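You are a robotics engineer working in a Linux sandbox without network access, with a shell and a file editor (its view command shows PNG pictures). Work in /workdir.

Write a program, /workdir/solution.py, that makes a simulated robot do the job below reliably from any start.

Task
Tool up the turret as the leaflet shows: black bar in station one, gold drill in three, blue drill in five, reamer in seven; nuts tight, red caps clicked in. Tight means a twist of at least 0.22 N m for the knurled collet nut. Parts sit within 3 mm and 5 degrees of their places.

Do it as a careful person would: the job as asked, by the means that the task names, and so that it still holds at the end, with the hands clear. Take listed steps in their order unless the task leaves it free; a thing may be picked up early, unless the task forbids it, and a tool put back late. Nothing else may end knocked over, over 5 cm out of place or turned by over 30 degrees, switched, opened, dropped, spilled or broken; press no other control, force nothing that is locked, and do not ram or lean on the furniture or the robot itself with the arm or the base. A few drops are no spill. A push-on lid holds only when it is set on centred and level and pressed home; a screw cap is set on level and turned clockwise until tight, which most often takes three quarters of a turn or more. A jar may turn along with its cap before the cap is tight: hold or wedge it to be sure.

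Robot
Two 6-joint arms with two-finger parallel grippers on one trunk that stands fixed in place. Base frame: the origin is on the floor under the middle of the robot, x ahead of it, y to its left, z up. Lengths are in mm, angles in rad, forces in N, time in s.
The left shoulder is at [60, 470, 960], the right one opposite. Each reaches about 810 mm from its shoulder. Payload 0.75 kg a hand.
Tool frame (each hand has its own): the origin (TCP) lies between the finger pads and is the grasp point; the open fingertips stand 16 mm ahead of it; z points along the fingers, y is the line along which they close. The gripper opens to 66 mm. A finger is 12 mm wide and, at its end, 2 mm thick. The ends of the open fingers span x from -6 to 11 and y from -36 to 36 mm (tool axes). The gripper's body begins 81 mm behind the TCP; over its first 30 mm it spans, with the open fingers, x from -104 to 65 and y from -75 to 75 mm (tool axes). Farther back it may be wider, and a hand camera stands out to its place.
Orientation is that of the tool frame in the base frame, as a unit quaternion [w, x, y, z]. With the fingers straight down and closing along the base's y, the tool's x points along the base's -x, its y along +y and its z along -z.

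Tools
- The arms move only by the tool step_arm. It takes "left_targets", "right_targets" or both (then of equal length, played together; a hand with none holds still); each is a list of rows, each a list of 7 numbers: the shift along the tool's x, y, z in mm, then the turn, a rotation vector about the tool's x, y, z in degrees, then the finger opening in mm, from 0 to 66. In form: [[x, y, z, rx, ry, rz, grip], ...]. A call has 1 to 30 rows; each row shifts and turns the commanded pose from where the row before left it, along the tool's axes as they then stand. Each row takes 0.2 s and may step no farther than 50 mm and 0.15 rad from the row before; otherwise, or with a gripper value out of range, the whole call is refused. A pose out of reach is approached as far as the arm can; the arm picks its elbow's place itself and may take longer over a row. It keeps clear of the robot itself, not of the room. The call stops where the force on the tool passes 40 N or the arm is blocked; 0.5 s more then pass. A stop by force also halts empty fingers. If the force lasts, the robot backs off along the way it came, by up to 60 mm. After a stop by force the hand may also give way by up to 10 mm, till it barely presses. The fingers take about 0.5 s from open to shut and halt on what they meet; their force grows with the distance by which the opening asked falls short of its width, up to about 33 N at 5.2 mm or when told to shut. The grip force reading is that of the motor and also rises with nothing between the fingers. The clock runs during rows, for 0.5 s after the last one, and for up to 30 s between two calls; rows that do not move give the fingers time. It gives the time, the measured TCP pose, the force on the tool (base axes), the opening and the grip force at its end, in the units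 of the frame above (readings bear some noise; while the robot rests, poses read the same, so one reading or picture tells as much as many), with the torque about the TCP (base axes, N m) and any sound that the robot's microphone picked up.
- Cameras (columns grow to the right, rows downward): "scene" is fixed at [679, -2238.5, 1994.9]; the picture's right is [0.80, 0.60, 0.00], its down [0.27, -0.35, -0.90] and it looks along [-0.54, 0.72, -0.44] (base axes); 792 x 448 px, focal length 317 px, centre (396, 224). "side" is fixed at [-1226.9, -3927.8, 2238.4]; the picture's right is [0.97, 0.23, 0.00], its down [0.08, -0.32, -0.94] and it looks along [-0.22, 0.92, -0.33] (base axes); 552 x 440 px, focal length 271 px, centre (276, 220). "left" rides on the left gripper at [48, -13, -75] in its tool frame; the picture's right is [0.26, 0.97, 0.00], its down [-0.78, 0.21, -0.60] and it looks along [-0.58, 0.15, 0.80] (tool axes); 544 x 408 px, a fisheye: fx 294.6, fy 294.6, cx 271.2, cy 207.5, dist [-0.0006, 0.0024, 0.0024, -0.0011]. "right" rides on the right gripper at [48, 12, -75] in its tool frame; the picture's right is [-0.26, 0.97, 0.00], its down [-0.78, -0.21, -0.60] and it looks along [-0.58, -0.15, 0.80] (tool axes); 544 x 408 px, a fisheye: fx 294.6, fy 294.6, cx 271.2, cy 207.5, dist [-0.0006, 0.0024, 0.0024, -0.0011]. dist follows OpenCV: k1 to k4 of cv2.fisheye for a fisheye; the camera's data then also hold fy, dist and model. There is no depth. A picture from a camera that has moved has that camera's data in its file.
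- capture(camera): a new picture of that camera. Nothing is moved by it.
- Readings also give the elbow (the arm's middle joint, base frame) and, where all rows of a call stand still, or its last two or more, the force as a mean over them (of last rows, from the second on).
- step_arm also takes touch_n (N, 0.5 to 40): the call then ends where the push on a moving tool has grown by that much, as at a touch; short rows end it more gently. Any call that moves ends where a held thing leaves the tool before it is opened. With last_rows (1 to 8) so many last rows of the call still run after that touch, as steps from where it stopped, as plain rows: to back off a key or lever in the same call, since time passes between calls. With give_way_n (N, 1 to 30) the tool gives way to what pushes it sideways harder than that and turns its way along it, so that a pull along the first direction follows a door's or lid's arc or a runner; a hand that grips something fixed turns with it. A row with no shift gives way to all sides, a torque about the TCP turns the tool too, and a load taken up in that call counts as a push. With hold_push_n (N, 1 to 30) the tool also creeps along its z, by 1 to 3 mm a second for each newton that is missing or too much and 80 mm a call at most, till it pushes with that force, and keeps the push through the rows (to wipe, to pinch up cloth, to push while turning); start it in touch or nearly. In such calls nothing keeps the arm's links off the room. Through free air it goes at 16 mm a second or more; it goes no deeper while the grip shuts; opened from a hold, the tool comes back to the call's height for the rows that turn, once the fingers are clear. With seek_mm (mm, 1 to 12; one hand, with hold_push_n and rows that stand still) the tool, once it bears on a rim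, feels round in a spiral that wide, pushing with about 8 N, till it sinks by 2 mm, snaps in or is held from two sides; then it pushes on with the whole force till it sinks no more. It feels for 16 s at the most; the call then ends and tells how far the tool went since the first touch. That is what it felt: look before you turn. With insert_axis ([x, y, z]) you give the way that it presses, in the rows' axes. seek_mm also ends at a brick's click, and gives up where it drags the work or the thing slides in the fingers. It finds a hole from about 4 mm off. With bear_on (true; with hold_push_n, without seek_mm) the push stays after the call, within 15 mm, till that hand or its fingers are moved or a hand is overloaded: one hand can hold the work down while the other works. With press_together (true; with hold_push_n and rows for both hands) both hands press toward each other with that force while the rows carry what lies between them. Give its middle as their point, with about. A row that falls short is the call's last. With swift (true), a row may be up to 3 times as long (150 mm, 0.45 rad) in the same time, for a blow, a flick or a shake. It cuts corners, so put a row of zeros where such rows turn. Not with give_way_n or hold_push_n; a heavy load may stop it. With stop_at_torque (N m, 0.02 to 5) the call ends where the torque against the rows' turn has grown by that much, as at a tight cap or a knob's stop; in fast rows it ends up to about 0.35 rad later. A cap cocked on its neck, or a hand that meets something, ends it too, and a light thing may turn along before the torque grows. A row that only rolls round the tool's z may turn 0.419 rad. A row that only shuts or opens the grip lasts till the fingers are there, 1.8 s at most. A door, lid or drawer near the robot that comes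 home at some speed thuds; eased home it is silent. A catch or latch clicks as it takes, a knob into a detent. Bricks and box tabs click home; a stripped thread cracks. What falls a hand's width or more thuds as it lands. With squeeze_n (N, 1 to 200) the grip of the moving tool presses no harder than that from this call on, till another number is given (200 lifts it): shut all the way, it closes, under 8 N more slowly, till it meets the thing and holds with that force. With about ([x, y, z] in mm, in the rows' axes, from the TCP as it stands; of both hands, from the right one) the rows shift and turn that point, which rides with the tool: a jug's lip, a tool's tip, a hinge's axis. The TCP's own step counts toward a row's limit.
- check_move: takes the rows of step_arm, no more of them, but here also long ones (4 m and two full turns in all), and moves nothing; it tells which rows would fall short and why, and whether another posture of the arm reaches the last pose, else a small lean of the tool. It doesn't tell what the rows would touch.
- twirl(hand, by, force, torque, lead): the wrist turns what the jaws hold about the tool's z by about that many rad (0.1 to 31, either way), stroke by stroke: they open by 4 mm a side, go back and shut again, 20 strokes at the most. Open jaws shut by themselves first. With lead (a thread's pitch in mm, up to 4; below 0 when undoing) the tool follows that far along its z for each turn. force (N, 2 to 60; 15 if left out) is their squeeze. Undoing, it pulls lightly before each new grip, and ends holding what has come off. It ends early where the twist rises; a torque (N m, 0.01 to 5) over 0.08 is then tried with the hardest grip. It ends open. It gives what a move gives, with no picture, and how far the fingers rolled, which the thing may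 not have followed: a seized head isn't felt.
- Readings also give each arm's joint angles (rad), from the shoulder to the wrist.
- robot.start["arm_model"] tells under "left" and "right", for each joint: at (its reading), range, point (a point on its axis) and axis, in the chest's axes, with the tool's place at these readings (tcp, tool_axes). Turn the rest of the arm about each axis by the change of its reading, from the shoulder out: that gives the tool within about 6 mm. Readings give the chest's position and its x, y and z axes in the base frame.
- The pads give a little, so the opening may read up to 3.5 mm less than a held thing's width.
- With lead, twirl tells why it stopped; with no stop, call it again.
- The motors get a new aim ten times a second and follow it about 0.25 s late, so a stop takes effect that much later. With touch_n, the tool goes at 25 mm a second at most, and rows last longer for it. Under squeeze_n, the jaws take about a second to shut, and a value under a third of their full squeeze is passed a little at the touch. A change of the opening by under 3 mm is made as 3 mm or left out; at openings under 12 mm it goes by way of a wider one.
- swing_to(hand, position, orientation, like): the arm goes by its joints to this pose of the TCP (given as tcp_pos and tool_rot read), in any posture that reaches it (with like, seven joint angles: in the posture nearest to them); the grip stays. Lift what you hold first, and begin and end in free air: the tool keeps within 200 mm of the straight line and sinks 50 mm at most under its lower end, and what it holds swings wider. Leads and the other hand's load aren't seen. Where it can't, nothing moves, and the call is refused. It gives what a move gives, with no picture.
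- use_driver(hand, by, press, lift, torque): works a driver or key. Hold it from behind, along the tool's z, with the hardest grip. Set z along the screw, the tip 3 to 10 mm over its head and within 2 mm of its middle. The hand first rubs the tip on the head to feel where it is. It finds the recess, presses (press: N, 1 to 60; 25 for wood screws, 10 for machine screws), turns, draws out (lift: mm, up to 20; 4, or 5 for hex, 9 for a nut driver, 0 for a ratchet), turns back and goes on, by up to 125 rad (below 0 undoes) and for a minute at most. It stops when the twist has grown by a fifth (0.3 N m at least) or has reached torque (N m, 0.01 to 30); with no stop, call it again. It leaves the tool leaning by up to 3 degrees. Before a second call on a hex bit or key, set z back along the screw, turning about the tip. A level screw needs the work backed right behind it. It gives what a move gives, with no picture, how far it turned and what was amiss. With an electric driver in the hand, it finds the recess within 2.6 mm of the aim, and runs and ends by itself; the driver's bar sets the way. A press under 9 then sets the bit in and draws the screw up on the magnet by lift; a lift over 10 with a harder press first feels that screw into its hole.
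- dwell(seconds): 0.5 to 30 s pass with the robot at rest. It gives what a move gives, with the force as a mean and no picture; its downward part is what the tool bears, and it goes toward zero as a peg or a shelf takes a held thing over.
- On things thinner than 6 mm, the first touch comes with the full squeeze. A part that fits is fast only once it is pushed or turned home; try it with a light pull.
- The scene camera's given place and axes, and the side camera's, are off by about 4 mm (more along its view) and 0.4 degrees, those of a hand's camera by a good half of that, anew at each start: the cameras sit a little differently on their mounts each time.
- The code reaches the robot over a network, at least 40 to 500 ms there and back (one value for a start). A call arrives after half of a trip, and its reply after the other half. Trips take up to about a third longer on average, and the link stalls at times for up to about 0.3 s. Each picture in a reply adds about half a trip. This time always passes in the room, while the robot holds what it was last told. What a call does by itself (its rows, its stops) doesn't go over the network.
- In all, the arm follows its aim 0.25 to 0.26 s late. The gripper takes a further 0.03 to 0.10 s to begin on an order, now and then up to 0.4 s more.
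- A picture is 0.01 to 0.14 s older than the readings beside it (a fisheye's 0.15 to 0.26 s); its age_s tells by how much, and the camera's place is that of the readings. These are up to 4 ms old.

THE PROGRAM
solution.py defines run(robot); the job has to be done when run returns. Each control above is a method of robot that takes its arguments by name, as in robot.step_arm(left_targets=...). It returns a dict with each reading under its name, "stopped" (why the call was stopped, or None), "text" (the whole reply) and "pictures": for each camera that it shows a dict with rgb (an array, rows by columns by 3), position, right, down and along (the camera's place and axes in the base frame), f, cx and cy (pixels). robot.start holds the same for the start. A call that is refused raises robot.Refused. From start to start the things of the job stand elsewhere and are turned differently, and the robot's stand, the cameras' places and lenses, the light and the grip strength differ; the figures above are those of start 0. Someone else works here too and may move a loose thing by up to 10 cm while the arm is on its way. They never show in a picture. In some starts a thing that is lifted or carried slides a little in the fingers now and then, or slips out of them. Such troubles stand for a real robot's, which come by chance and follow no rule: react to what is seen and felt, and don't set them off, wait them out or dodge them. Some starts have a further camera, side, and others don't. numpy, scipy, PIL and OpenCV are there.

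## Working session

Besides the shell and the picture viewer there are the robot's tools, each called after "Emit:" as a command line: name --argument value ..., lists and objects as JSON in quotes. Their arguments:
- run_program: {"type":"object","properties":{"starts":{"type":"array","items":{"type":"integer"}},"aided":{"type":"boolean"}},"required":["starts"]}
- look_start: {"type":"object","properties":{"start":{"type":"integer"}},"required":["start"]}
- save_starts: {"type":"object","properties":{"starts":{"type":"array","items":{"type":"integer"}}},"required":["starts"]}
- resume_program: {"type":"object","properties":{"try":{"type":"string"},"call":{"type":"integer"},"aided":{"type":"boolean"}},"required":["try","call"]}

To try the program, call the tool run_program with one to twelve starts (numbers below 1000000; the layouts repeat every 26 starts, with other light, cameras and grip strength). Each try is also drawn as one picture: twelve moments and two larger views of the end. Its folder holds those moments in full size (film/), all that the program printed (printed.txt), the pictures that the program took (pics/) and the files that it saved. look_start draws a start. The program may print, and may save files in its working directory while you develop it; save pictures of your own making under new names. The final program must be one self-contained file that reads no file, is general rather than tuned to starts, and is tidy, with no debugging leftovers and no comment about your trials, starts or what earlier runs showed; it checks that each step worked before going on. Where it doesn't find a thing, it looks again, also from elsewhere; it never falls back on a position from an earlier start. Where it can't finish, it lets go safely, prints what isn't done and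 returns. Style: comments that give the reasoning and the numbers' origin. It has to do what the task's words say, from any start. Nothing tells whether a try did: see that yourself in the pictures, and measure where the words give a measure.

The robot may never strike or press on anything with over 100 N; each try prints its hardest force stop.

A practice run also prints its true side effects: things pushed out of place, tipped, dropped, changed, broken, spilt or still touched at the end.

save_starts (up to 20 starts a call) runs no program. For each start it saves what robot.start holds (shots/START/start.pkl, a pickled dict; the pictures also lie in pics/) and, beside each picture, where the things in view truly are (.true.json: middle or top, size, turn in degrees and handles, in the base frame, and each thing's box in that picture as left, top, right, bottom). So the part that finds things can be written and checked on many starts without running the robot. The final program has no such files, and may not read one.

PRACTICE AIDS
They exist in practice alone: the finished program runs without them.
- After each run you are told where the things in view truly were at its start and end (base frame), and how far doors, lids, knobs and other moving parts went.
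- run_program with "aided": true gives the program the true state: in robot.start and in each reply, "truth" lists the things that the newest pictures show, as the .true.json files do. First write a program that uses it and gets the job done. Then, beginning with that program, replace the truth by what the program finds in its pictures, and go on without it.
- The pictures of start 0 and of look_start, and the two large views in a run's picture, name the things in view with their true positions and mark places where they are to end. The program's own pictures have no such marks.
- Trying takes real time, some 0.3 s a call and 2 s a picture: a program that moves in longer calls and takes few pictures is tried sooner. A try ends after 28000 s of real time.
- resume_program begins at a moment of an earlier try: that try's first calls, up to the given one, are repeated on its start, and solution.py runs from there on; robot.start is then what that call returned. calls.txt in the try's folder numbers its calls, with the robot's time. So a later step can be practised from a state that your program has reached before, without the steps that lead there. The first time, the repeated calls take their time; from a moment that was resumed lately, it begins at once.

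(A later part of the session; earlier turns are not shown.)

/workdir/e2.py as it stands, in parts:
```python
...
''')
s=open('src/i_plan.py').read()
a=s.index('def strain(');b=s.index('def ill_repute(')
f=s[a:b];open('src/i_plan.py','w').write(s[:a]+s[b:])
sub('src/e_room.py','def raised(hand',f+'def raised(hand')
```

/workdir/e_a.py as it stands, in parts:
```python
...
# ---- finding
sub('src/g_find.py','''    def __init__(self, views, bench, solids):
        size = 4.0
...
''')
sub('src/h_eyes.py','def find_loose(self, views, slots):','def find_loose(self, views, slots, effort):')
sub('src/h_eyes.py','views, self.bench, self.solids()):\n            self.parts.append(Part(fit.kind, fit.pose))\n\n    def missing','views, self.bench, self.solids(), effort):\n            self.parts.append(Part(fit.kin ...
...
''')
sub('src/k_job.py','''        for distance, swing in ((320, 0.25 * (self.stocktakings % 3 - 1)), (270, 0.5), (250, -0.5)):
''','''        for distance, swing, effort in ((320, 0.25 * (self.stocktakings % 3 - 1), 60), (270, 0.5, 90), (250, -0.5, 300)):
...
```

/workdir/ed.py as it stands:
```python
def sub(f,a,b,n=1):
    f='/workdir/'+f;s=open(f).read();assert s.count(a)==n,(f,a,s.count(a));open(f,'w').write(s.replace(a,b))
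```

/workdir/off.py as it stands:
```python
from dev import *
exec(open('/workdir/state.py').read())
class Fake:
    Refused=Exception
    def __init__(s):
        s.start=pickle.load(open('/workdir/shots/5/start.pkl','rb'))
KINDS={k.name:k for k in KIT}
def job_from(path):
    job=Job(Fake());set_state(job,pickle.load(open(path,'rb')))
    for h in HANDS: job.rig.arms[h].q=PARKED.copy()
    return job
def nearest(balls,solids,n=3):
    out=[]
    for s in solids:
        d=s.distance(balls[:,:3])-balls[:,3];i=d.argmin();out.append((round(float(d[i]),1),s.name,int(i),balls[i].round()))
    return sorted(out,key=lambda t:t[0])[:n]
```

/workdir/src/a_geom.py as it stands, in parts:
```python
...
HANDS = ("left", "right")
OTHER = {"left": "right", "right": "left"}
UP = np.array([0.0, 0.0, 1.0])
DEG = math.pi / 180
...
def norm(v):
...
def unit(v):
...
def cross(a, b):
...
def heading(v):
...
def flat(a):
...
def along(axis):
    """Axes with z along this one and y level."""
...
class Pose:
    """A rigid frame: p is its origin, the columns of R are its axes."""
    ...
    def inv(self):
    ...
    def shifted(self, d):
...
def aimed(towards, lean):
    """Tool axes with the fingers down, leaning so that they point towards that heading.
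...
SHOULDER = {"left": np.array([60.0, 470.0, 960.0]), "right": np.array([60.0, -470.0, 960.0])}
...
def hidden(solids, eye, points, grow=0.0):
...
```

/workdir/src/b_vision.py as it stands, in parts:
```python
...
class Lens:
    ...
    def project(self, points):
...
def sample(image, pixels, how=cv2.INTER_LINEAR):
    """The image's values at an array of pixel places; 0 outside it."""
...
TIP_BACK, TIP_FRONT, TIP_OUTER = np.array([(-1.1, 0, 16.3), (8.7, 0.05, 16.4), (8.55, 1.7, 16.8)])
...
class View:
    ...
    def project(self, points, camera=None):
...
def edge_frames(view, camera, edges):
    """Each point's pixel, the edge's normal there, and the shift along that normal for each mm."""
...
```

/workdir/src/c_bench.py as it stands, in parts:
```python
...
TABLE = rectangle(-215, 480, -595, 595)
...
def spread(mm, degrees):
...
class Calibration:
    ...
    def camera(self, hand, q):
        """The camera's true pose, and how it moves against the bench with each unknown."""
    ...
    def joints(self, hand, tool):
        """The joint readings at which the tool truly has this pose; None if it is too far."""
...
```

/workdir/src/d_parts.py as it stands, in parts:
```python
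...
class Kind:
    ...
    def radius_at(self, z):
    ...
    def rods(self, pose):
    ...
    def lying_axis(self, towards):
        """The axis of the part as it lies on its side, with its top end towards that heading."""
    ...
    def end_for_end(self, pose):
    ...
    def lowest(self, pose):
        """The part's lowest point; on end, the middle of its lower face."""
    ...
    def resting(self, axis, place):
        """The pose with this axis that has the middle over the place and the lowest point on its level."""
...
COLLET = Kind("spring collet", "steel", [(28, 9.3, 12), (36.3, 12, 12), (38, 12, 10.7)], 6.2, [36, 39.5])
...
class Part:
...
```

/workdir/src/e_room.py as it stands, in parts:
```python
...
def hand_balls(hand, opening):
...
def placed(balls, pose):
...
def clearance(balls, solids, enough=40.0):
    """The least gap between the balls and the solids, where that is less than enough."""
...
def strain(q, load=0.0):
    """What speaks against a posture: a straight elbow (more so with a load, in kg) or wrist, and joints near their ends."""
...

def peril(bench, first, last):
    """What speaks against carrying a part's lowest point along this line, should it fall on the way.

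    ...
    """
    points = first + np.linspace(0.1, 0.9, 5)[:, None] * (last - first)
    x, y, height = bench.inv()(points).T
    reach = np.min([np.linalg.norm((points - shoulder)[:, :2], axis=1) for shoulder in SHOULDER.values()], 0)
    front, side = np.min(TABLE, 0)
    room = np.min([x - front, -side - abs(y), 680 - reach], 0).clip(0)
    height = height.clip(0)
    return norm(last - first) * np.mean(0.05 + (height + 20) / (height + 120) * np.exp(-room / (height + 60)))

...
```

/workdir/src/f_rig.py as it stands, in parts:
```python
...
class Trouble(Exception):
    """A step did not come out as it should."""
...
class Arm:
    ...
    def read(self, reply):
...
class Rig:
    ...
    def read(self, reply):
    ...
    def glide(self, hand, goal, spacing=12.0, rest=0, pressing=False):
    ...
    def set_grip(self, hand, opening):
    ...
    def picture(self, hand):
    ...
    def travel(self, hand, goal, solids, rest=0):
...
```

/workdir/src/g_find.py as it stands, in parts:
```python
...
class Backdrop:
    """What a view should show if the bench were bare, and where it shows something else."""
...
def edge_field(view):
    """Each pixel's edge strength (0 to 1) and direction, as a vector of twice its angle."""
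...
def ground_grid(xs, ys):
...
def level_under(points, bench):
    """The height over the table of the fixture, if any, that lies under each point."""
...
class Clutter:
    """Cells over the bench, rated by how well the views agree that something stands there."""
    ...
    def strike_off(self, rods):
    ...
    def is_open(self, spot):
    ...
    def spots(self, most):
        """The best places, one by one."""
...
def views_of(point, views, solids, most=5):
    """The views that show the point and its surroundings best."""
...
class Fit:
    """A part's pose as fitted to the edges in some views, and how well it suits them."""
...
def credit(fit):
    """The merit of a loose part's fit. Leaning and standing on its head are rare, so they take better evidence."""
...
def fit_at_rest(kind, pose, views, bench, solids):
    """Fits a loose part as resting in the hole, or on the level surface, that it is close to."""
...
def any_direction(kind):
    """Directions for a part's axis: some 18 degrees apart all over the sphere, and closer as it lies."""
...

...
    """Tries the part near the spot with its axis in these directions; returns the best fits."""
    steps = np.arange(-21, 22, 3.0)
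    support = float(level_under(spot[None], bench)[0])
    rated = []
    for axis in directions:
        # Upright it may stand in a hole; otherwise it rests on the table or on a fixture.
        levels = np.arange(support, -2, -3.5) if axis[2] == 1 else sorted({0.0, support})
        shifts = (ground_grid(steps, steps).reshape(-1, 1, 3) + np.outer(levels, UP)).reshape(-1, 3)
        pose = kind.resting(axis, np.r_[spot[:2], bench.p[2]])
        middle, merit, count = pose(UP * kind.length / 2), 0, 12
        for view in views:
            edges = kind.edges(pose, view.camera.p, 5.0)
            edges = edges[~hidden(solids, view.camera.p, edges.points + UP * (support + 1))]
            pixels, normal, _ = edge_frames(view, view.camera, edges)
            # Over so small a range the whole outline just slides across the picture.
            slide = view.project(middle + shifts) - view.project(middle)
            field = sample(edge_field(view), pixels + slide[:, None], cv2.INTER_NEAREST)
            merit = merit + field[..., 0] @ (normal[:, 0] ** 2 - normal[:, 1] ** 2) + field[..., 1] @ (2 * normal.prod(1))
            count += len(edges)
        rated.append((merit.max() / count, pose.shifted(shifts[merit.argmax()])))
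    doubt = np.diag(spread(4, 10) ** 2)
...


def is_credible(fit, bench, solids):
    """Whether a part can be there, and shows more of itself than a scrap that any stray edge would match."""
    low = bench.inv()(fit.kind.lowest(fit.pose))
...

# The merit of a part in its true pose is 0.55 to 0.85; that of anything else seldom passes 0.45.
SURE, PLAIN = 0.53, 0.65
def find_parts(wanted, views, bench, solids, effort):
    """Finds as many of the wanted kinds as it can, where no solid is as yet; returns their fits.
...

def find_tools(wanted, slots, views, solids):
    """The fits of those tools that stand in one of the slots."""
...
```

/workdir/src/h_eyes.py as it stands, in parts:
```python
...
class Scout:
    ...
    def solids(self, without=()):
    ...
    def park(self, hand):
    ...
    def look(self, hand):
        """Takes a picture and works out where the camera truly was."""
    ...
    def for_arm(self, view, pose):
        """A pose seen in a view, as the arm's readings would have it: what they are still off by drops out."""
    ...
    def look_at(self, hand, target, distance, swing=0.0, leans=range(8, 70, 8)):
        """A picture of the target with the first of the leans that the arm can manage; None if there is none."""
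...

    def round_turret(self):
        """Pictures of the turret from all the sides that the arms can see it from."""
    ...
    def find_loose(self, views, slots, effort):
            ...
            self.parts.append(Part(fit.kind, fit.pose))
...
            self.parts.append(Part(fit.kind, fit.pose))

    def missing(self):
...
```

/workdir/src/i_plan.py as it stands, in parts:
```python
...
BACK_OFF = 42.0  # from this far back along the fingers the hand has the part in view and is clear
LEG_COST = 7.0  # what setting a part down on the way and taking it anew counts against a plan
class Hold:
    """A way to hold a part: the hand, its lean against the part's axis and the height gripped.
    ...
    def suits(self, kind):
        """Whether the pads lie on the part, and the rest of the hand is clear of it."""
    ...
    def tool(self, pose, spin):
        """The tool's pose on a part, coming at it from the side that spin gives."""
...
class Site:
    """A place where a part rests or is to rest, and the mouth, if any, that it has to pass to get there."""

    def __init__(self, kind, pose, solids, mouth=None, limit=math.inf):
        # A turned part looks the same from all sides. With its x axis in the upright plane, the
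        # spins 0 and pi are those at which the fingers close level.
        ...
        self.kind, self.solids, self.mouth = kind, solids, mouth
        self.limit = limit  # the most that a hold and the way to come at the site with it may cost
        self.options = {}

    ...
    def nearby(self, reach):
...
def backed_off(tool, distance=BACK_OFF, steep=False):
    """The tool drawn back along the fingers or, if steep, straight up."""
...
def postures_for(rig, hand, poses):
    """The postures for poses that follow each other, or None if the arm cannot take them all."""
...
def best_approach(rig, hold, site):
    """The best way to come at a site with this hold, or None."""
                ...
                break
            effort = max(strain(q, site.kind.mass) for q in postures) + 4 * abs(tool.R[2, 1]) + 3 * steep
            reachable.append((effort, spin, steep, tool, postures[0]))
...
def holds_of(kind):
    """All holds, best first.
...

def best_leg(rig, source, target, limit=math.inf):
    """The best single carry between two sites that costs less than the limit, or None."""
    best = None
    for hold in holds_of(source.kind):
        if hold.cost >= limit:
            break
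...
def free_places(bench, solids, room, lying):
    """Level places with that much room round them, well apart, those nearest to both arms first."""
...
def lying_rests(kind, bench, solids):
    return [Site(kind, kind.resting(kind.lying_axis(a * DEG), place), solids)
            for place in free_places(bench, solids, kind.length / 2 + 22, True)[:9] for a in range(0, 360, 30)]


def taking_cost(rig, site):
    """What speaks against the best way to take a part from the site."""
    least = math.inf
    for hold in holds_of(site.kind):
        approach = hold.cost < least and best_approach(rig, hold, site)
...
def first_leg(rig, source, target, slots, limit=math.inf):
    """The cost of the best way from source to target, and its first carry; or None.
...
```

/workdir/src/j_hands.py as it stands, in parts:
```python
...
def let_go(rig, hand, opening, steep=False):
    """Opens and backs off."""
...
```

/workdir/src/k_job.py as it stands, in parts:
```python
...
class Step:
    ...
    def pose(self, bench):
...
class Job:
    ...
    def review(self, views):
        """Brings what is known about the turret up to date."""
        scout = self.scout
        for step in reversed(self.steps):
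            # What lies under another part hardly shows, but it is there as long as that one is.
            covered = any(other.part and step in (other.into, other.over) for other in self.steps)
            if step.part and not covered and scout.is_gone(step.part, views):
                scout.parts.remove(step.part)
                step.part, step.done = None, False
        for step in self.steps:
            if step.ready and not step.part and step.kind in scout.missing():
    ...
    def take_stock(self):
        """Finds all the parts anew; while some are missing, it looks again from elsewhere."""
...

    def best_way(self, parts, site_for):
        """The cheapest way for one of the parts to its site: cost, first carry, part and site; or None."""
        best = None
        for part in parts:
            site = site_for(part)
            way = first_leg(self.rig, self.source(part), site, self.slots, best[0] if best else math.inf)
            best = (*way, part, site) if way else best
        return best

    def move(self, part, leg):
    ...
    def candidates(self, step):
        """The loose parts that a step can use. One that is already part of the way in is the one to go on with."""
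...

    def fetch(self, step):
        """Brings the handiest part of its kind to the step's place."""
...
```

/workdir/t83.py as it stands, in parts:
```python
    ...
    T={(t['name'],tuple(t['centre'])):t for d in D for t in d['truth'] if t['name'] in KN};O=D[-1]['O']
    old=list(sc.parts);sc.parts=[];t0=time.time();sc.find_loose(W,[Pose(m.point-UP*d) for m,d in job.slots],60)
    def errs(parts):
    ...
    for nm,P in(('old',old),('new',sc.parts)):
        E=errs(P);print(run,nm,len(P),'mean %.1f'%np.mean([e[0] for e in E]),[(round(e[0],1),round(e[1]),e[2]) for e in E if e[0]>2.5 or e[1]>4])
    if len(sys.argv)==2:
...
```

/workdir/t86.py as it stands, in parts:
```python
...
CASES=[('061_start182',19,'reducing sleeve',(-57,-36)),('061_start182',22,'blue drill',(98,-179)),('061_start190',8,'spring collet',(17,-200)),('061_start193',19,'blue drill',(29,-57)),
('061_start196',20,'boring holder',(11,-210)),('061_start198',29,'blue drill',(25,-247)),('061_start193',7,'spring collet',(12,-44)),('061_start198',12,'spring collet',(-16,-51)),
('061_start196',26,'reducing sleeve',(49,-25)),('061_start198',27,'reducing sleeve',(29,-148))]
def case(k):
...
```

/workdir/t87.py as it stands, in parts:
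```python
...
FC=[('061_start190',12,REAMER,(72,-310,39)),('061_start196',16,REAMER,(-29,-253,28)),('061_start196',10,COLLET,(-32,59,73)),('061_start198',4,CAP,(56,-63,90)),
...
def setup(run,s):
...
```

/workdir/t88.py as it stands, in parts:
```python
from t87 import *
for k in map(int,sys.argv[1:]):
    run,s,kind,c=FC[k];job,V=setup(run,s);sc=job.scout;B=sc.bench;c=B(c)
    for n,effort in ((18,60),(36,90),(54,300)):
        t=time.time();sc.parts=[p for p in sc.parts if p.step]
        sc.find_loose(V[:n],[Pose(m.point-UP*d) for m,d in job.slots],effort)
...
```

```bash
cd /workdir && cat > t90.py <<'EOF'
from t87 import *
FC+=[('061_start190',12,COLLET,(16,-200,11))]
for k in map(int,sys.argv[1:]):
    run,s,kind,c=FC[k];job,V=setup(run,s);sc=job.scout;B=sc.bench;c=B(c)
    sc.parts=[p for p in sc.parts if not(p.kind is kind and (p.pose.R[2,2]<.99 or norm(p.middle-c)<25))];solids=sc.solids()
    for v in V: v.backdrop=Backdrop(v,B,solids,sc.wood[v.hand])
    for n in (18,36):
        cl=Clutter(V[:n],B,solids);sp=list(cl.spots(140))
        for i,p in enumerate(sp):
            if norm((p-c)[:2])<32:
                near=views_of(p,V[:n],solids)
                F=search_part(kind,p,any_direction(kind),near,solids,B) if near else []
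                G=[fit_at_rest(kind,f.pose,views_of(f.middle,V[:n],solids) or near,B,solids) for f in F]
                print(k,n,'spot',i,(p-c).round(),len(near),' '.join('%.2f>%.2f/n%d/d%.0f/p%.0f%s'%(f.merit,g.merit,g.count,norm(g.middle-c),clearance(placed(kind.balls,g.pose),solids),'*'*int(is_credible(g,B,solids))) for f,g in list(zip(F,G))[:4]))
EOF
ulimit -v 3000000; (python3 t90.py 10 0 1 > v/o1.txt 2>&1 &) ; python3 t90.py 9 8 5 > v/o2.txt 2>&1; sleep 10; cat v/o1.txt v/o2.txt | cut -c1-200
```

```text
9 18 spot 0 [  2.  11. -15.] 1 0.00>0.00/n0/d70/p-36 0.62>0.29/n240/d15/p1* 0.00>0.00/n0/d67/p-36 0.00>0.00/n0/d66/p-34
9 18 spot 1 [  2. -13.  14.] 3 0.00>0.00/n0/d40/p-36 0.45>0.42/n242/d12/p-1* 0.32>0.28/n278/d15/p2* 0.45>0.38/n217/d22/p-6
9 18 spot 139 [ 26.  -9. -15.] 2 0.00>0.00/n0/d77/p-37 0.00>0.00/n0/d78/p-35 0.00>0.00/n0/d75/p-36 0.00>0.00/n0/d74/p-36
9 36 spot 0 [ 2. -1. 14.] 5 0.24>0.24/n97/d26/p-15 0.34>0.40/n118/d12/p-12 0.37>0.27/n147/d9/p-9 0.31>0.38/n116/d15/p-10
9 36 spot 11 [-22. -17.  40.] 5 0.00>0.00/n299/d71/p-15 0.51>0.52/n244/d5/p-6 0.00>0.00/n301/d72/p-14 0.07>0.06/n332/d21/p-13
9 36 spot 31 [-30.  11.  40.] 5 0.00>0.00/n44/d41/p-22 0.00>0.00/n142/d41/p-22 0.00>0.00/n144/d41/p-22 0.00>0.00/n74/d43/p-20
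9 36 spot 37 [10. 23. -2.] 4 0.33>0.33/n100/d39/p-21 0.00>0.00/n111/d42/p-20 0.40>0.31/n103/d24/p-17 0.15>0.17/n271/d22/p-6
8 18 spot 1 [  4. -11.  -1.] 5 0.41>0.32/n573/d18/p-1* 0.71>0.70/n323/d7/p-8 0.70>0.64/n322/d6/p-8 0.60>0.45/n426/d4/p-3*
8 18 spot 2 [-8. 13. 12.] 4 0.51>0.50/n415/d4/p-5 0.52>0.46/n446/d2/p-0* 0.38>0.38/n572/d14/p-0* 0.56>0.44/n450/d5/p-2*
8 18 spot 6 [-20. -23.  54.] 3 0.54>0.51/n456/d3/p-0* 0.52>0.51/n462/d4/p-0* 0.49>0.53/n394/d2/p-5 0.54>0.45/n447/d3/p-2*
8 36 spot 1 [  4. -11.  -1.] 5 0.41>0.32/n573/d18/p-1* 0.71>0.70/n323/d7/p-8 0.70>0.64/n322/d6/p-8 0.60>0.45/n426/d4/p-3*
8 36 spot 2 [-8. 13. 12.] 4 0.51>0.50/n415/d4/p-5 0.52>0.46/n446/d2/p-0* 0.38>0.38/n572/d14/p-0* 0.56>0.44/n450/d5/p-2*
8 36 spot 6 [-20. -23.  54.] 3 0.54>0.51/n456/d3/p-0* 0.52>0.51/n462/d4/p-0* 0.49>0.53/n394/d2/p-5 0.54>0.45/n447/d3/p-2*
5 18 spot 1 [4. 2. 0.] 5 0.55>0.55/n359/d12/p-17 0.34>0.46/n402/d11/p-15 0.23>0.24/n205/d31/p-19 0.39>0.39/n409/d4/p-16
5 18 spot 49 [-16. -14.   6.] 5 0.56>0.70/n551/d1/p0* 0.51>0.67/n522/d3/p1* 0.56>0.62/n546/d3/p-2* 0.47>0.48/n564/d12/p-5*
5 36 spot 1 [4. 2. 0.] 5 0.55>0.55/n359/d12/p-17 0.34>0.46/n402/d11/p-15 0.23>0.24/n205/d31/p-19 0.39>0.39/n409/d4/p-16
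5 36 spot 49 [-16. -14.   6.] 5 0.56>0.70/n551/d1/p0* 0.51>0.67/n522/d3/p1* 0.56>0.62/n546/d3/p-2* 0.47>0.48/n564/d12/p-5*
```

```bash
cd /workdir && cat v/o1.txt | cut -c1-200; pgrep -fa "t88|t90" | head
```

```text
10 18 spot 0 [ 2. -6. -6.] 5 0.45>0.43/n303/d30/p-1* 0.49>0.41/n520/d7/p-4* 0.49>0.41/n520/d7/p-4* 0.48>0.39/n412/d10/p-1*
10 18 spot 4 [ 2. 18. -6.] 5 0.50>0.51/n329/d12/p-1* 0.41>0.36/n388/d11/p-5 0.46>0.41/n491/d7/p-4* 0.43>0.41/n491/d7/p-4*
10 18 spot 15 [-22.  -2.  23.] 5 0.64>0.50/n52/d41/p-15 0.64>0.53/n51/d41/p-15 0.66>0.53/n51/d41/p-15 0.00>0.00/n95/d43/p-16
10 36 spot 0 [ 2. -6. -6.] 5 0.41>0.37/n371/d13/p-1* 0.42>0.41/n524/d6/p-2* 0.43>0.43/n467/d11/p-1* 0.42>0.41/n524/d6/p-2*
10 36 spot 3 [ 2. 18. -6.] 5 0.42>0.42/n366/d13/p-1* 0.47>0.43/n405/d6/p-4 0.35>0.43/n419/d7/p-4* 0.47>0.43/n416/d6/p-4
10 36 spot 8 [ 10. -30.  23.] 5 0.32>0.28/n421/d13/p-2* 0.43>0.34/n377/d12/p-10 0.38>0.35/n353/d14/p-1* 0.33>0.41/n377/d13/p-1*
10 36 spot 11 [-22.  -6.   7.] 5 0.54>0.54/n234/d42/p-17 0.52>0.52/n566/d1/p-2* 0.52>0.52/n566/d1/p-2* 0.43>0.50/n251/d42/p-16
10 36 spot 30 [-26.  18.  -6.] 3 0.00>0.00/n28/d42/p-17 0.00>0.00/n26/d42/p-17 0.51>0.49/n141/d42/p-17 0.49>0.54/n48/d40/p-15
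0 18 spot 7 [ 10. -12.  12.] 5 0.53>0.49/n546/d3/p-1* 0.67>0.68/n539/d1/p-1* 0.47>0.50/n544/d6/p2* 0.51>0.52/n544/d4/p1*
0 36 spot 18 [ 22.   0. -34.] 4 0.54>0.55/n215/d12/p-20 0.43>0.42/n246/d18/p-15 0.43>0.43/n141/d26/p-22 0.42>0.42/n427/d12/p-5
0 36 spot 29 [ 18.  24. -34.] 2 0.00>0.00/n0/d52/p-14 0.00>0.00/n0/d57/p-12 0.42>0.45/n163/d16/p-15 0.34>0.41/n87/d17/p-22
0 36 spot 43 [ -6. -28.  12.] 5 0.47>0.50/n591/d11/p-2* 0.55>0.55/n553/d8/p-2* 0.36>0.36/n526/d63/p-12 0.44>0.47/n548/d6/p-2*
1 18 spot 0 [27. -9.  6.] 5 0.53>0.51/n368/d11/p-11 0.42>0.44/n529/d11/p-8 0.43>0.43/n266/d16/p-16 0.44>0.44/n142/d27/p-17
1 18 spot 29 [ 3. -5. 12.] 5 0.57>0.49/n582/d2/p0* 0.69>0.69/n587/d0/p1* 0.57>0.49/n582/d2/p0* 0.40>0.44/n477/d9/p-10
1 18 spot 36 [ -1. -29.  12.] 5 0.17>0.17/n593/d54/p-2* 0.19>0.19/n593/d54/p-2* 0.18>0.17/n600/d55/p-2* 0.19>0.19/n593/d54/p-2*
1 18 spot 124 [-9. 19. -1.] 5 0.68>0.69/n587/d0/p0* 0.56>0.49/n582/d2/p0* 0.68>0.69/n587/d0/p1* 0.45>0.48/n581/d2/p0*
1 36 spot 0 [27. -9.  6.] 5 0.53>0.51/n368/d11/p-11 0.42>0.44/n529/d11/p-8 0.43>0.43/n266/d16/p-16 0.44>0.44/n142/d27/p-17
1 36 spot 29 [ 3. -5. 12.] 5 0.57>0.49/n582/d2/p0* 0.69>0.69/n587/d0/p1* 0.57>0.49/n582/d2/p0* 0.40>0.44/n477/d9/p-10
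1 36 spot 36 [ -1. -29.  12.] 5 0.17>0.17/n593/d54/p-2* 0.19>0.19/n593/d54/p-2* 0.18>0.17/n600/d55/p-2* 0.19>0.19/n593/d54/p-2*
1 36 spot 124 [-9. 19. -1.] 5 0.68>0.69/n587/d0/p0* 0.56>0.49/n582/d2/p0* 0.68>0.69/n587/d0/p1* 0.45>0.48/n581/d2/p0*
```

```bash
cd /workdir && python3 - <<'EOF'
from ed import sub
s=open('src/g_find.py').read()
a=s.index('def search_part');b=s.index('def is_credible')
s=s[:a]+'''def search_part(kind, spot, directions, views, solids, bench):
    """Tries the part near the spot with its axis in these directions; returns the best fits."""
    steps = np.arange(-21, 22, 3.0)
    grid, ground = ground_grid(steps, steps).reshape(-1, 3), np.r_[spot[:2], bench.p[2]]
    levels = level_under(ground + grid, bench)
    # Upright it may stand in a hole; otherwise it rests on the table or on a fixture.
    sunk = (grid[:, None] + np.outer(np.arange(levels[len(grid) // 2], -2, -3.5), UP)).reshape(-1, 3)
    rated = []
    for axis in directions:
        shifts = sunk if axis[2] == 1 else grid + np.outer(levels, UP)
        pose = kind.resting(axis, ground)
        middle, merit, count = pose(UP * kind.length / 2), 0, 12
        for view in views:
            edges = kind.edges(pose, view.camera.p, 5.0)
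            edges = edges[~hidden(solids, view.camera.p, edges.points + UP * (levels[len(grid) // 2] + 1))]
            pixels, normal, _ = edge_frames(view, view.camera, edges)
            # Over so small a range the whole outline just slides across the picture.
            slide = view.project(middle + shifts) - view.project(middle)
            field = sample(edge_field(view), pixels + slide[:, None], cv2.INTER_NEAREST)
            merit = merit + field[..., 0] @ (normal[:, 0] ** 2 - normal[:, 1] ** 2) + field[..., 1] @ (2 * normal.prod(1))
            count += len(edges)
        rated.append((merit.max() / count, pose.shifted(shifts[merit.argmax()])))
    doubt = np.diag(spread(4, 10) ** 2)
    return [Fit(kind, pose, doubt, views, solids, (4, 3, 2, 2)) for _, pose in sorted(rated, key=lambda pair: -pair[0])[:6]]


'''+s[b:]
a=s.index('# The merit of a part in its true');b=s.index('def find_tools')
s=s[:a]+'''# The merit of a part in its true pose is 0.5 to 0.85; that of anything else seldom passes 0.45.
FAIR, SURE, PLAIN = 0.42, 0.53, 0.65


class Search:
    """Finds as many of the wanted kinds as it can, where no solid is as yet."""

    def __init__(self, wanted, views, bench, solids):
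        self.wanted, self.views, self.bench, self.solids = list(wanted), views, bench, list(solids)
        self.clutter = Clutter(views, bench, solids)
        self.found, self.doubtful = [], []

    def fits_at(self, spot, kinds, views, upright=False):
        bench, solids = self.bench, self.solids
        near = views_of(spot, views, solids)
        fits = [fit_at_rest(kind, pose, views_of(fit.middle, views, solids) or near, bench, solids)
                for kind in dict.fromkeys(kinds) if near
                for fit in search_part(kind, spot, [UP] if upright else any_direction(kind), near, solids, bench)
                if fit.merit > FAIR for pose in (fit.pose, kind.end_for_end(fit.pose))]
        return [fit for fit in fits if fit.merit > (SURE if upright else FAIR) and is_credible(fit, bench, solids)]

    def take(self, fit):
        self.found.append(fit)
        self.wanted.remove(fit.kind)
        self.solids.extend(fit.kind.rods(fit.pose))
        self.clutter.strike_off(fit.kind.rods(fit.pose))

    def standing(self):
        """Most parts stand upright, which is quick to try."""
        for spot in self.clutter.spots(50):
            fits = self.fits_at(spot, self.wanted, self.views, upright=True)
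            if fits and not any(fit.merit > PLAIN and fit.pose.R[2, 2] > 0.99 for fit in fits):
                # A squat part on its side passes fairly well for one that stands.
                fits += self.fits_at(spot, [fit.kind for fit in fits], self.views)
            best = max(fits, key=credit, default=None)
            if best and best.pose.R[2, 2] > 0.99:
                self.take(best)
            else:
                self.doubtful.append(spot)

    def hunches(self, effort):
        """Fits of what is left over, in any pose, from so many tries: plain ones at once, then the best of the rest."""
        spare = []
        for spot in itertools.chain(self.doubtful, self.clutter.spots(effort)):
            if effort > 0 and self.wanted and self.clutter.is_open(spot):
                effort -= len(set(self.wanted))
                fits = sorted(self.fits_at(spot, self.wanted, self.views), key=credit)
                yield from (fit for fit in fits[-1:] if credit(fit) > PLAIN)
                spare += fits[-1:]
        yield from sorted(spare, key=credit, reverse=True)

    def fallen(self, effort, close_ups):
        """Has a close look at each hunch: edges that happened to line up no longer do so from elsewhere."""
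        visited = []
        for hunch in self.hunches(effort):
            if (hunch.kind in self.wanted and len(visited) < 8 and self.clutter.is_open(hunch.middle)
                    and all(norm(hunch.middle - place) > 15 for place in visited)):
                visited.append(hunch.middle)
                views = close_ups(hunch.middle)
                fits = self.fits_at(hunch.middle, self.wanted, views)
                fits += [fit for near in [views_of(hunch.middle, views, self.solids)] if near
                         for fit in [fit_at_rest(hunch.kind, hunch.pose, near, self.bench, self.solids)]
                         if is_credible(fit, self.bench, self.solids)]
                best = max(fits, key=credit, default=None)
                if best and best.merit > SURE - 0.05:
                    self.take(best)


'''+s[b:]
open('src/g_find.py','w').write(s)
sub('src/h_eyes.py','''        for fit in find_parts(self.missing(), views, self.bench, self.solids(), effort):
            self.parts.append(Part(fit.kind, fit.pose))
''','''        search = Search(self.missing(), views, self.bench, self.solids())
        search.standing()
        self.parts += [Part(fit.kind, fit.pose) for fit in search.found]
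        for fit in search.fallen(effort, self.close_ups):
            self.parts.append(Part(fit.kind, fit.pose))
''')
EOF
echo
```

```text
(no output)
```

```bash
cd /workdir && python3 - <<'EOF'
from ed import sub
s=open('src/g_find.py').read()
a=s.index('class Search:');b=s.index('def find_tools')
s=s[:a]+'''class Search:
    """Finds as many of the wanted kinds as it can, where no solid is as yet, and yields their fits."""

    def __init__(self, wanted, views, bench, solids):
        self.wanted, self.views, self.bench, self.solids = list(wanted), views, bench, list(solids)
        self.clutter = Clutter(views, bench, solids)
        self.doubtful = []

    def tries(self, spot, kinds, views, upright=False):
        near = views_of(spot, views, self.solids)
        return [fit for kind in dict.fromkeys(kinds) if near
                for fit in search_part(kind, spot, [UP] if upright else any_direction(kind), near, self.solids, self.bench)]

    def best(self, tries, views, least):
        """The best credible fit that comes of these tries, either way round, if its merit is enough."""
        fits = [fit_at_rest(fit.kind, pose, views_of(fit.middle, views, self.solids) or fit.views, self.bench, self.solids)
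                for fit in tries if fit.merit > least - 0.06 for pose in (fit.pose, fit.kind.end_for_end(fit.pose))]
        return max((fit for fit in fits if fit.merit > least and is_credible(fit, self.bench, self.solids)), key=credit, default=None)

    def take(self, fit):
        self.wanted.remove(fit.kind)
        self.solids.extend(fit.kind.rods(fit.pose))
        self.clutter.strike_off(fit.kind.rods(fit.pose))
        return fit

    def standing(self):
        """Most parts stand upright, which is quick to try."""
        for spot in self.clutter.spots(50):
            best = self.best(self.tries(spot, self.wanted, self.views, upright=True), self.views, SURE)
            if best and best.merit < PLAIN:
                # A squat part on its side passes fairly well for one that stands.
                other = self.best(self.tries(spot, [best.kind], self.views), self.views, SURE)
                best = max(best, other or best, key=credit)
            if best and best.pose.R[2, 2] > 0.99:
                yield self.take(best)
            else:
                self.doubtful.append(spot)

    def hunches(self, effort):
        """Fits of what is left over, in any pose, from so many tries: plain ones at once, then the best of the rest."""
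        spare = []
        for spot in itertools.chain(self.doubtful, self.clutter.spots(effort)):
            if effort > 0 and self.wanted and self.clutter.is_open(spot):
                effort -= len(set(self.wanted))
                best = self.best(self.tries(spot, self.wanted, self.views), self.views, FAIR)
                if best and credit(best) > PLAIN:
                    yield best
                elif best:
                    spare.append(best)
        yield from sorted(spare, key=credit, reverse=True)

    def fallen(self, effort, close_ups):
        """Has a close look at each hunch: edges that happened to line up no longer do so from elsewhere."""
        visited = []
        for hunch in self.hunches(effort):
            spot = hunch.middle
            if (hunch.kind in self.wanted and len(visited) < 8 and self.clutter.is_open(spot)
                    and all(norm(spot - place) > 15 for place in visited)):
                visited.append(spot)
                views = views_of(spot, close_ups(spot) + self.views, self.solids, 3)
                best = self.best(self.tries(spot, self.wanted, views) + [hunch], views, SURE - 0.05)
                if best:
                    yield self.take(best)


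'''+s[b:]
open('src/g_find.py','w').write(s)
sub('src/h_eyes.py','''        search.standing()
        self.parts += [Part(fit.kind, fit.pose) for fit in search.found]
        for fit in search.fallen(effort, self.close_ups):
''','''        for fit in itertools.chain(search.standing(), search.fallen(effort, self.close_ups)):
''')
sub('src/h_eyes.py','''    def round_turret(self):''','''    def close_ups(self, target):
        """Pictures of a place from three sides, each from as near as the handier arm can get."""
        hand = min(HANDS, key=lambda hand: norm(target - SHOULDER[hand]))
        self.park(OTHER[hand])
        views = [next(filter(None, (self.look_at(hand, target, distance, swing) for distance in (190, 240, 300))), None)
                 for swing in (-0.8, 0.0, 0.8)]
        return [view for view in views if view]

    def round_turret(self):''')
s=open('t88.py').read()
s=s.replace("    for n,effort","    sc.close_ups=lambda p:(print('    close',(p-c).round()),[])[1]\n    for n,effort")
open('t88.py','w').write(s)
s=open('t83.py').read()
s=s.replace("    old=list(sc.parts)","    sc.close_ups=lambda p:(print('    close',B.inv()(p).round()),[])[1]\n    old=list(sc.parts)").replace("print(run,nm,len(P),","print(run,nm,len(P),'t%.0f'%(time.time()-t0),")
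open('t83.py','w').write(s)
EOF
ulimit -v 3000000; (timeout 500 python3 t88.py 0 2 6 8 1 > v/o1.txt 2>&1 &) ; timeout 500 python3 t83.py 058_start156 058_start157 058_start158 058_start159 058_start161 058_start165 058_start166 058_start175 058_start176 058_start178 058_start180 058_start181 > v/o2.txt 2>&1;  cat v/o1.txt v/o2.txt | sed 's/array//g' | cut -c1-250
```

```text
    close [ 0.  0. -1.]
    close [-56. 110. -27.]
0 061_start190 12 reamer 18 36 t60 missing [] [('reamer', ([ 0.,  1., -2.]), ([ 0.71, -0.71, -0.01])), ('spring collet', ([-56., 110., -27.]), ([-0.06, -0.98,  0.17]))]
    close [ 0. -0.  1.]
2 061_start196 10 spring collet 18 36 t59 missing [] [('spring collet', ([1., 0., 0.]), ([-0.17,  0.98,  0.11]))]
    close [ 0.  0. -0.]
6 061_start187 16 collet nut 18 17 t10 missing [] [('collet nut', ([ 0.,  0., -0.]), ([ 0.,  0., -1.]))]
    close [ 1. -1. -2.]
8 061_start182 11 gold drill 18 18 t60 missing [] [('gold drill', ([ 1., -2.,  2.]), ([ 0.14, -0.99, -0.03]))]
058_start156 old 18 t13 mean 0.5 []
058_start156 new 18 t13 mean 0.5 []
    close [-124.  184.   22.]
058_start157 old 18 t71 mean 1.1 [(1.2, 9, 'red cap'), (7.5, 161, 'spring collet')]
058_start157 new 18 t71 mean 0.7 [(1.9, 4, 'red cap')]
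    close [-122.  -96.   14.]
058_start158 old 18 t12 mean 0.6 [(1.5, 11, 'red cap')]
058_start158 new 18 t12 mean 0.5 []
058_start159 old 18 t9 mean 0.8 []
058_start159 new 18 t9 mean 0.8 []
058_start161 old 18 t14 mean 0.7 []
058_start161 new 18 t14 mean 0.6 []
058_start165 old 18 t12 mean 0.6 []
058_start165 new 18 t12 mean 0.6 []
    close [-17. 517.  23.]
058_start166 old 18 t18 mean 0.6 []
058_start166 new 18 t18 mean 0.6 []
    close [-109. -129.   14.]
058_start175 old 18 t16 mean 0.7 []
058_start175 new 18 t16 mean 0.7 []
    close [-166. -374.   14.]
058_start176 old 18 t16 mean 0.7 []
058_start176 new 18 t16 mean 0.7 []
    close [-26. 452.  35.]
058_start178 old 18 t15 mean 0.6 []
058_start178 new 18 t15 mean 0.6 []
    close [211. 157.  41.]
058_start180 old 18 t14 mean 1.0 [(6.3, 22, 'spring collet')]
058_start180 new 18 t14 mean 0.7 []
058_start181 old 18 t12 mean 0.7 [(1.8, 13, 'red cap')]
058_start181 new 18 t12 mean 0.6 []
```

```bash
cd /workdir && python3 - <<'EOF'
from ed import sub
P='src/i_plan.py'
sub(P,'''    def __init__(self, kind, pose, solids, mouth=None, limit=math.inf):
''','''    def __init__(self, kind, pose, solids, mouth=None, limit=math.inf, cost=0.0):
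''')
sub(P,'''        self.limit = limit  # the most that a hold and the way to come at the site with it may cost
''','''        self.cost = cost  # what speaks against the place itself
        self.limit = limit  # the most that a hold and the way to come at the site with it may cost
        self.holds = holds_of(kind)  # those that the part may be taken with, best first
''')
sub(P,'''            effort = max(strain(q, site.kind.mass) for q in postures) + 4''','''            effort = site.cost + max(strain(q, site.kind.mass) for q in postures) + 4''')
sub(P,'''def best_leg(rig, source, target, limit=math.inf):
    """The best single carry between two sites that costs less than the limit, or None."""
    best = None
    for hold in holds_of(source.kind):
''','''def makeshift(rig, site):
    """The site with holds anywhere along the part and from any side: enough to get it out into the open."""
    kind = site.kind
    holds = [Hold(hand, lean * DEG, height, depth, 8 + abs(height - kind.balance) / 8 + max(abs(abs(lean) - 90) - 40, 0) / 10)
             for height in np.linspace(3, kind.length - 3, min(12, round(kind.length / 5))) if kind.radius_at(height) > 5
             for lean in range(-170, 181, 10) for depth in (10.0, 13.2) for hand in HANDS]
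    holds = [hold for hold in holds if best_approach(rig, hold, site) and hold.suits(kind)]
    holds.sort(key=lambda hold: hold.cost + site.options[hold.key].cost)
    site.holds = sorted(holds[:60], key=lambda hold: hold.cost)
    return site


def best_leg(rig, source, target, limit=math.inf):
    """The best single carry between two sites that costs less than the limit, or None."""
    best = None
    for hold in target.holds if target.mouth else source.holds:
''')
sub(P,'''    return [Site(kind, kind.resting(kind.lying_axis(a * DEG), place), solids)
            for place in free_places(bench, solids, kind.length / 2 + 22, True)[:9] for a in range(0, 360, 30)]
''','''    """Sites where the part can be laid on the way; it may roll a little there, so they had best be far from the edges."""
    return [Site(kind, kind.resting(kind.lying_axis(a * DEG), place), solids, cost=max(110 - edge_room(bench, place), 0) / 8)
            for place in free_places(bench, solids, kind.length / 2 + 22, True)[:12] for a in range(0, 360, 30)]
''')
sub(P,'''    least = math.inf
    for hold in holds_of(site.kind):''','''    least = math.inf
    for hold in site.holds:''')
open('/workdir/'+P,'a').write('''

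def shoving_hand(rig, site, way, distance):
    """How shut fingers can push the part that far: what speaks against it, the hand and its first pose; or None."""
    kind, best = site.kind, None
    rods, solids = kind.rods(site.pose), site.nearby(distance + 330)
    # Low down the push does not tip it; the fingertips keep 4 mm over the table.
    tip = site.pose(UP * kind.balance) * [1, 1, 0] + UP * (kind.lowest(site.pose)[2] + 4)
    for hand, towards, lean in itertools.product(HANDS, np.arange(24) * 15 * DEG, np.arange(0, 41, 10) * DEG):
        R, own = aimed(heading(way) + towards, lean), hand_balls(hand, 0)
        poses = (Pose(tip - back * way - R @ TIP_FRONT * [1, 1, 1], R) for back in range(10, 90, 2))
        first = next((tool for tool in poses if clearance(placed(own, tool), rods) > 6), None)
        postures = first and postures_for(rig, hand, [first, first.shifted(UP * BACK_OFF), first.shifted(way * distance)])
        if postures:
            swept = [first.shifted(UP * up) for up in (20, BACK_OFF)] + [first.shifted(way * d) for d in range(0, distance + 11, 10)]
            gap = clearance(np.vstack([placed(own, tool.shifted(3 * UP)) for tool in swept]), solids, 6.0)
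            # The fingers' broad side is less apt to slip past.
            cost = max(map(strain, postures)) + 2 * (6.0 - gap) + 4 * abs(math.cos(towards))
            if gap > 0.5 and (best is None or cost < best[0]):
                best = cost, hand, first
    return best


def best_shove(rig, site):
    """The best push over the table to where the part can be taken: the hand, its first pose and its shift; or None."""
    kind, pose, best, limit = site.kind, site.pose, None, math.inf
    body = placed(kind.balls, pose.shifted(4 * UP))
    # It may rub along a wall.
    room = clearance(body, site.solids, 0.0) - 2.5
    for towards in np.arange(24) * 15 * DEG:
        way = rig.calibration.bench.R @ flat(towards)
        # Pushed along its axis it slides and stops; pushed across, it rolls on.
        rolling = 15 * abs(cross(way, pose.R[:, 2])[2])
        for distance in range(10, 301, 10):
            end = pose.shifted(way * distance)
            if (rolling + distance / 25 > limit or clearance(body + [*(way * distance), 0], site.solids, room) < room
                    or edge_room(rig.calibration.bench, end.p) < 70):
                break
            cost = math.inf if distance % 30 else rolling + distance / 25 + taking_cost(rig, Site(kind, end, site.solids))
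            shoving = cost < limit and shoving_hand(rig, site, way, distance)
            if shoving and cost + shoving[0] < limit:
                limit, best = cost + shoving[0], (*shoving[1:], way * (distance + 10))
    return best
''')
sub(P,'R @ TIP_FRONT * [1, 1, 1], R)','R @ (TIP_BACK + TIP_FRONT) / 2, R)')
sub('src/e_room.py','''def peril(bench, first, last):''','''def edge_room(bench, points):
    """How far points are from the table's edges."""
    x, y, _ = bench.inv()(points).T
    front, side = np.min(TABLE, 0)
    return np.minimum(x - front, -side - abs(y))


def peril(bench, first, last):''')
sub('src/e_room.py','''    x, y, height = bench.inv()(points).T
    reach = np.min([np.linalg.norm((points - shoulder)[:, :2], axis=1) for shoulder in SHOULDER.values()], 0)
    front, side = np.min(TABLE, 0)
    room = np.min([x - front, -side - abs(y), 680 - reach], 0).clip(0)
    height = height.clip(0)
''','''    reach = np.min([np.linalg.norm((points - shoulder)[:, :2], axis=1) for shoulder in SHOULDER.values()], 0)
    room, height = np.minimum(edge_room(bench, points), 680 - reach).clip(0), (points[:, 2] - bench.p[2]).clip(0)
''')
K='src/k_job.py'
sub(K,'''    def best_way(self, parts, site_for):
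        """The cheapest way for one of the parts to its site: cost, first carry, part and site; or None."""
        best = None
        for part in parts:
            site = site_for(part)
            way = first_leg(self.rig, self.source(part), site, self.slots, best[0] if best else math.inf)
            best = (*way, part, site) if way else best
        return best
''','''    def best_way(self, parts, site_for, best=None, anyhow=False):
        """The cheapest way for one of the parts to its site: cost, first carry, part and site; or None."""
        for part in parts:
            site, source = site_for(part), self.source(part)
            source = makeshift(self.rig, source) if anyhow else source
            way = first_leg(self.rig, source, site, self.slots, best[0] if best else math.inf)
            best = (*way, part, site) if way else best
        return best
''')
sub(K,'''        scout = self.scout
        for _ in range(5):
            best = self.best_way(self.candidates(step), lambda part: step.site(scout.bench, scout.solids([part])))
            if (best is None or best[0] > 2 * LEG_COST) and any(map(self.uncover, self.candidates(step))):
                continue
            if best is None:
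                raise Trouble("there is no way to fetch it")
''','''        def site_for(part):
            return step.site(self.scout.bench, self.scout.solids([part]))

        for _ in range(6):
            parts = self.candidates(step)
            best = self.best_way(parts, site_for)
            if (best is None or best[0] > 2 * LEG_COST) and any(map(self.uncover, parts)):
                continue
            if best is None or best[0] > 5 * LEG_COST:
                best = self.best_way(parts, site_for, best, anyhow=True)
            if best is None and any(map(self.shove, parts)):
                continue
            if best is None:
                raise Trouble("there is no way to fetch it" if parts else "it is not to be found")
''')
sub(K,'''    def fetch(self, step):''','''    def shove(self, part):
        """Pushes a part that the fingers cannot get round to where they can; returns whether there was a way."""
        rig, scout = self.rig, self.scout
        best = part.kind.lowest(part.pose)[2] < scout.bench.p[2] + 4 and best_shove(rig, self.source(part))
        if best:
            hand, first, shift = best
            scout.park(OTHER[hand])
            rig.set_grip(hand, 0)
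            scout.travel(hand, rig.calibration.joints(hand, backed_off(first, steep=True)), rest=2)
            first = scout.for_arm(scout.look(hand), first)
            for up in (28, 14, 5, 0):
                rig.glide(hand, backed_off(first, up, True), rest=1)
            # Short steps keep to the line, and give the part no speed.
            for share in np.linspace(0, 1, math.ceil(norm(shift) / 8))[1:]:
                rig.glide(hand, first.shifted(share * shift), rest=1)
            rig.glide(hand, first.shifted(shift - 8 * unit(shift)), rest=1)
            part.pose = part.pose.shifted(shift - 6 * unit(shift))
            let_go(rig, hand, 0, steep=True)
            self.take_stock()
        return bool(best)

    def fetch(self, step):''')
EOF
cat > t91.py <<'EOF'
from t86 import *
CASES+=[('061_start196',10,'spring collet',(386,-55))]
for k in map(int,sys.argv[1:]):
    job,p=case(k);rig=job.rig;B=job.scout.bench;Bi=B.inv();kind=p.kind
    if k==10: p.pose=Pose(B([-32,59,73.6])-19*unit([-.14,.98,.13]),along(unit([-.14,.98,.13])))
    step=next(s for s in job.steps if s.kind is kind and not s.done)
    sf=lambda part: step.site(B,job.scout.solids([part]))
    t=time.time();best=job.best_way([p],sf);t1=time.time();b2=job.best_way([p],sf,None,True);t2=time.time()
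    def show(b): return b and ('%.1f'%b[0],b[1].hold.key,round(b[1].hold.lean/DEG),'spin',round(b[1].taking.spin/DEG),Bi(b[1].target.pose.p).round(),b[1].target.pose.R[:,2].round(1))
    print(k,CASES[k],'\n   plain %.0fs'%(t1-t),show(best),'\n   anyhow %.0fs'%(t2-t1),show(b2),flush=True)
    if not b2 and kind.lowest(p.pose)[2]<B.p[2]+4:
        s=best_shove(rig,job.source(p));print('   shove %.0fs'%(time.time()-t2),s and (s[0],Bi(s[1].p),s[1].R[:,2],s[1].R[:,1],s[2]),flush=True)
EOF
ulimit -v 3000000; (timeout 550 python3 t91.py 0 2 4 6 8 10 > v/o1.txt 2>&1 &) ; timeout 550 python3 t91.py 1 3 5 7 9 > v/o2.txt 2>&1; sleep 20; cat v/o1.txt v/o2.txt | sed 's/array//g;s/np.float64//g' | cut -c1-250
```

```text
0 ('061_start182', 19, 'reducing sleeve', (-57, -36)) 
   plain 5s None 
   anyhow 95s ('18.3', ('left', 2.094, (12.4), 13.2), 120, 'spin', 10, ([-107.,  340.,    9.]), ([0.9, 0.5, 0.2]))
2 ('061_start190', 8, 'spring collet', (17, -200)) 
   plain 4s None 
   anyhow 16s None
   shove 17s None
4 ('061_start196', 20, 'boring holder', (11, -210)) 
   plain 5s None 
   anyhow 38s ('54.9', ('right', 1.396, (20.5), 13.2), 80, 'spin', 20, ([-198.,  -40.,   23.]), ([ 0.5, -0.9,  0. ]))
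6 ('061_start193', 7, 'spring collet', (12, -44)) 
   plain 4s None 
   anyhow 75s ('20.8', ('left', 2.269, (12.1), 13.2), 130, 'spin', 200, ([-100.,  241.,   10.]), ([0. , 1. , 0.1]))
8 ('061_start196', 26, 'reducing sleeve', (49, -25)) 
   plain 3s ('15.7', ('right', 0.873, 38.5, 10.0), 50, 'spin', 25, ([84.,  1., 66.]), ([0., 0., 1.])) 
   anyhow 11s ('15.7', ('right', 0.873, 38.5, 10.0), 50, 'spin', 25, ([84.,  1., 66.]), ([0., 0., 1.]))
10 ('061_start196', 10, 'spring collet', (386, -55)) 
   plain 2s None 
   anyhow 43s ('37.8', ('right', 2.094, (7.6), 13.2), 120, 'spin', 15, ([-136.,  191.,   10.]), ([0.9, 0.5, 0.1]))
1 ('061_start182', 22, 'blue drill', (98, -179)) 
   plain 3s None 
   anyhow 42s ('45.4', ('right', 1.396, (70.3), 13.2), 80, 'spin', 0, ([-75., 200.,   6.]), ([-0.9, -0.5,  0. ]))
3 ('061_start193', 19, 'blue drill', (29, -57)) 
   plain 5s None 
   anyhow 62s ('45.2', ('left', 1.92, (3.0), 13.2), 110, 'spin', 5, ([-130.,  335.,    6.]), ([0.5, 0.9, 0. ]))
5 ('061_start198', 29, 'blue drill', (25, -247)) 
   plain 4s None 
   anyhow 21s None
   shove 56s None
7 ('061_start198', 12, 'spring collet', (-16, -51)) 
   plain 3s None 
   anyhow 84s ('20.3', ('left', 2.094, (16.7), 13.2), 120, 'spin', 70, ([-116.,  141.,   10.]), ([0.9, 0.5, 0.1]))
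9 ('061_start198', 27, 'reducing sleeve', (29, -148)) 
   plain 5s None 
   anyhow 16s None
   shove 13s ('right', ([  66.46, -143.82,   20.28]), ([ 0.  ,  0.17, -0.98]), ([-1.,  0.,  0.]), ([-100.,    0.,    0.]))
```

```bash
cd /workdir && cat > t92.py <<'EOF'
from t86 import *
import dev
osh=dev.shoving_hand
def sh(rig,site,way,d):
    r=osh(rig,site,way,d);print('    hand',way,d,r and (round(r[0],1),r[1],r[2].R[:,2]),flush=True);return r
dev.shoving_hand=sh
otc=dev.taking_cost
def tc(rig,site):
    r=otc(rig,site);print('   tc',rig.calibration.bench.inv()(site.pose.p).round(),round(r,1));return r
dev.taking_cost=tc
for k in map(int,sys.argv[1:]):
    job,p=case(k);Bi=job.scout.bench.inv()
    print(k,[(q.kind.name,Bi(q.middle).round()) for q in job.loose if Bi(q.middle)[1]<-100])
    best_shove(job.rig,job.source(p))
EOF
ulimit -v 3000000; python3 t92.py 2 5 | sed 's/array//g;s/np.float64//g' | cut -c1-420 | head -60
```

```text
2 [('black bar', ([  60., -247.,   53.])), ('reamer', ([  60., -302.,   55.])), ('blue drill', ([  60., -357.,   45.])), ('gold drill', ([  60., -192.,   60.])), ('reducing sleeve', ([ -19., -144.,   19.])), ('spring collet', ([  17., -200.,   12.]))]
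   tc [  18. -151.    9.] inf
   tc [  18. -121.    9.] inf
   tc [  10. -152.    9.] inf
   tc [   2. -123.    9.] inf
   tc [   3. -155.    9.] inf
   tc [   3. -207.    9.] inf
   tc [  10. -210.    9.] inf
   tc [   2. -239.    9.] inf
   tc [  18. -211.    9.] inf
   tc [  18. -241.    9.] inf
   tc [  18. -271.    9.] inf
   tc [  18. -301.    9.] inf
   tc [  18. -331.    9.] inf
   tc [  18. -361.    9.] 8.1
    hand [-0. -1.  0.] 180 None
   tc [  18. -391.    9.] 2.8
    hand [-0. -1.  0.] 210 None
   tc [  18. -421.    9.] 1.3
    hand [-0. -1.  0.] 240 None
   tc [  18. -451.    9.] 0.9
    hand [-0. -1.  0.] 270 None
   tc [  18. -481.    9.] 0.8
    hand [-0. -1.  0.] 300 None
5 [('black bar', ([  60., -247.,   53.])), ('reducing sleeve', ([  28., -149.,   13.])), ('blue drill', ([  25., -247.,    6.])), ('gold drill', ([ -11., -190.,   33.]))]
   tc [  25. -177.    6.] inf
   tc [  18. -178.    6.] inf
   tc [  10. -181.    6.] 29.8
    hand [-0.5   0.87  0.  ] 30 None
   tc [  -5. -155.    6.] inf
   tc [   4. -185.    6.] inf
   tc [  -1. -192.    6.] inf
   tc [  -4. -199.    6.] inf
   tc [  -5. -207.    6.] inf
   tc [  -4. -214.    6.] inf
   tc [  -1. -222.    6.] inf
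   tc [   4. -228.    6.] 27.9
    hand [-0.71 -0.71  0.  ] 30 None
   tc [  10. -233.    6.] 24.8
    hand [-0.5  -0.87  0.  ] 30 None
   tc [  -5. -259.    6.] inf
   tc [  18. -236.    6.] inf
   tc [  10. -265.    6.] 23.6
    hand [-0.26 -0.97  0.  ] 60 None
   tc [   2. -294.    6.] 30.0
    hand [-0.26 -0.97  0.  ] 90 None
   tc [  -6. -323.    6.] inf
   tc [  25. -237.    6.] inf
   tc [  25. -267.    6.] inf
   tc [  25. -297.    6.] inf
   tc [  25. -327.    6.] inf
   tc [  25. -357.    6.] 6.7
    hand [-0. -1.  0.] 150 None
   tc [  25. -387.    6.] 6.7
    hand [-0. -1.  0.] 180 None
   tc [  25. -417.    6.] 6.2
    hand [-0. -1.  0.] 210 None
   tc [  25. -447.    6.] 6.1
    hand [-0. -1.  0.] 240 None
   tc [  25. -477.    6.] 6.1
```

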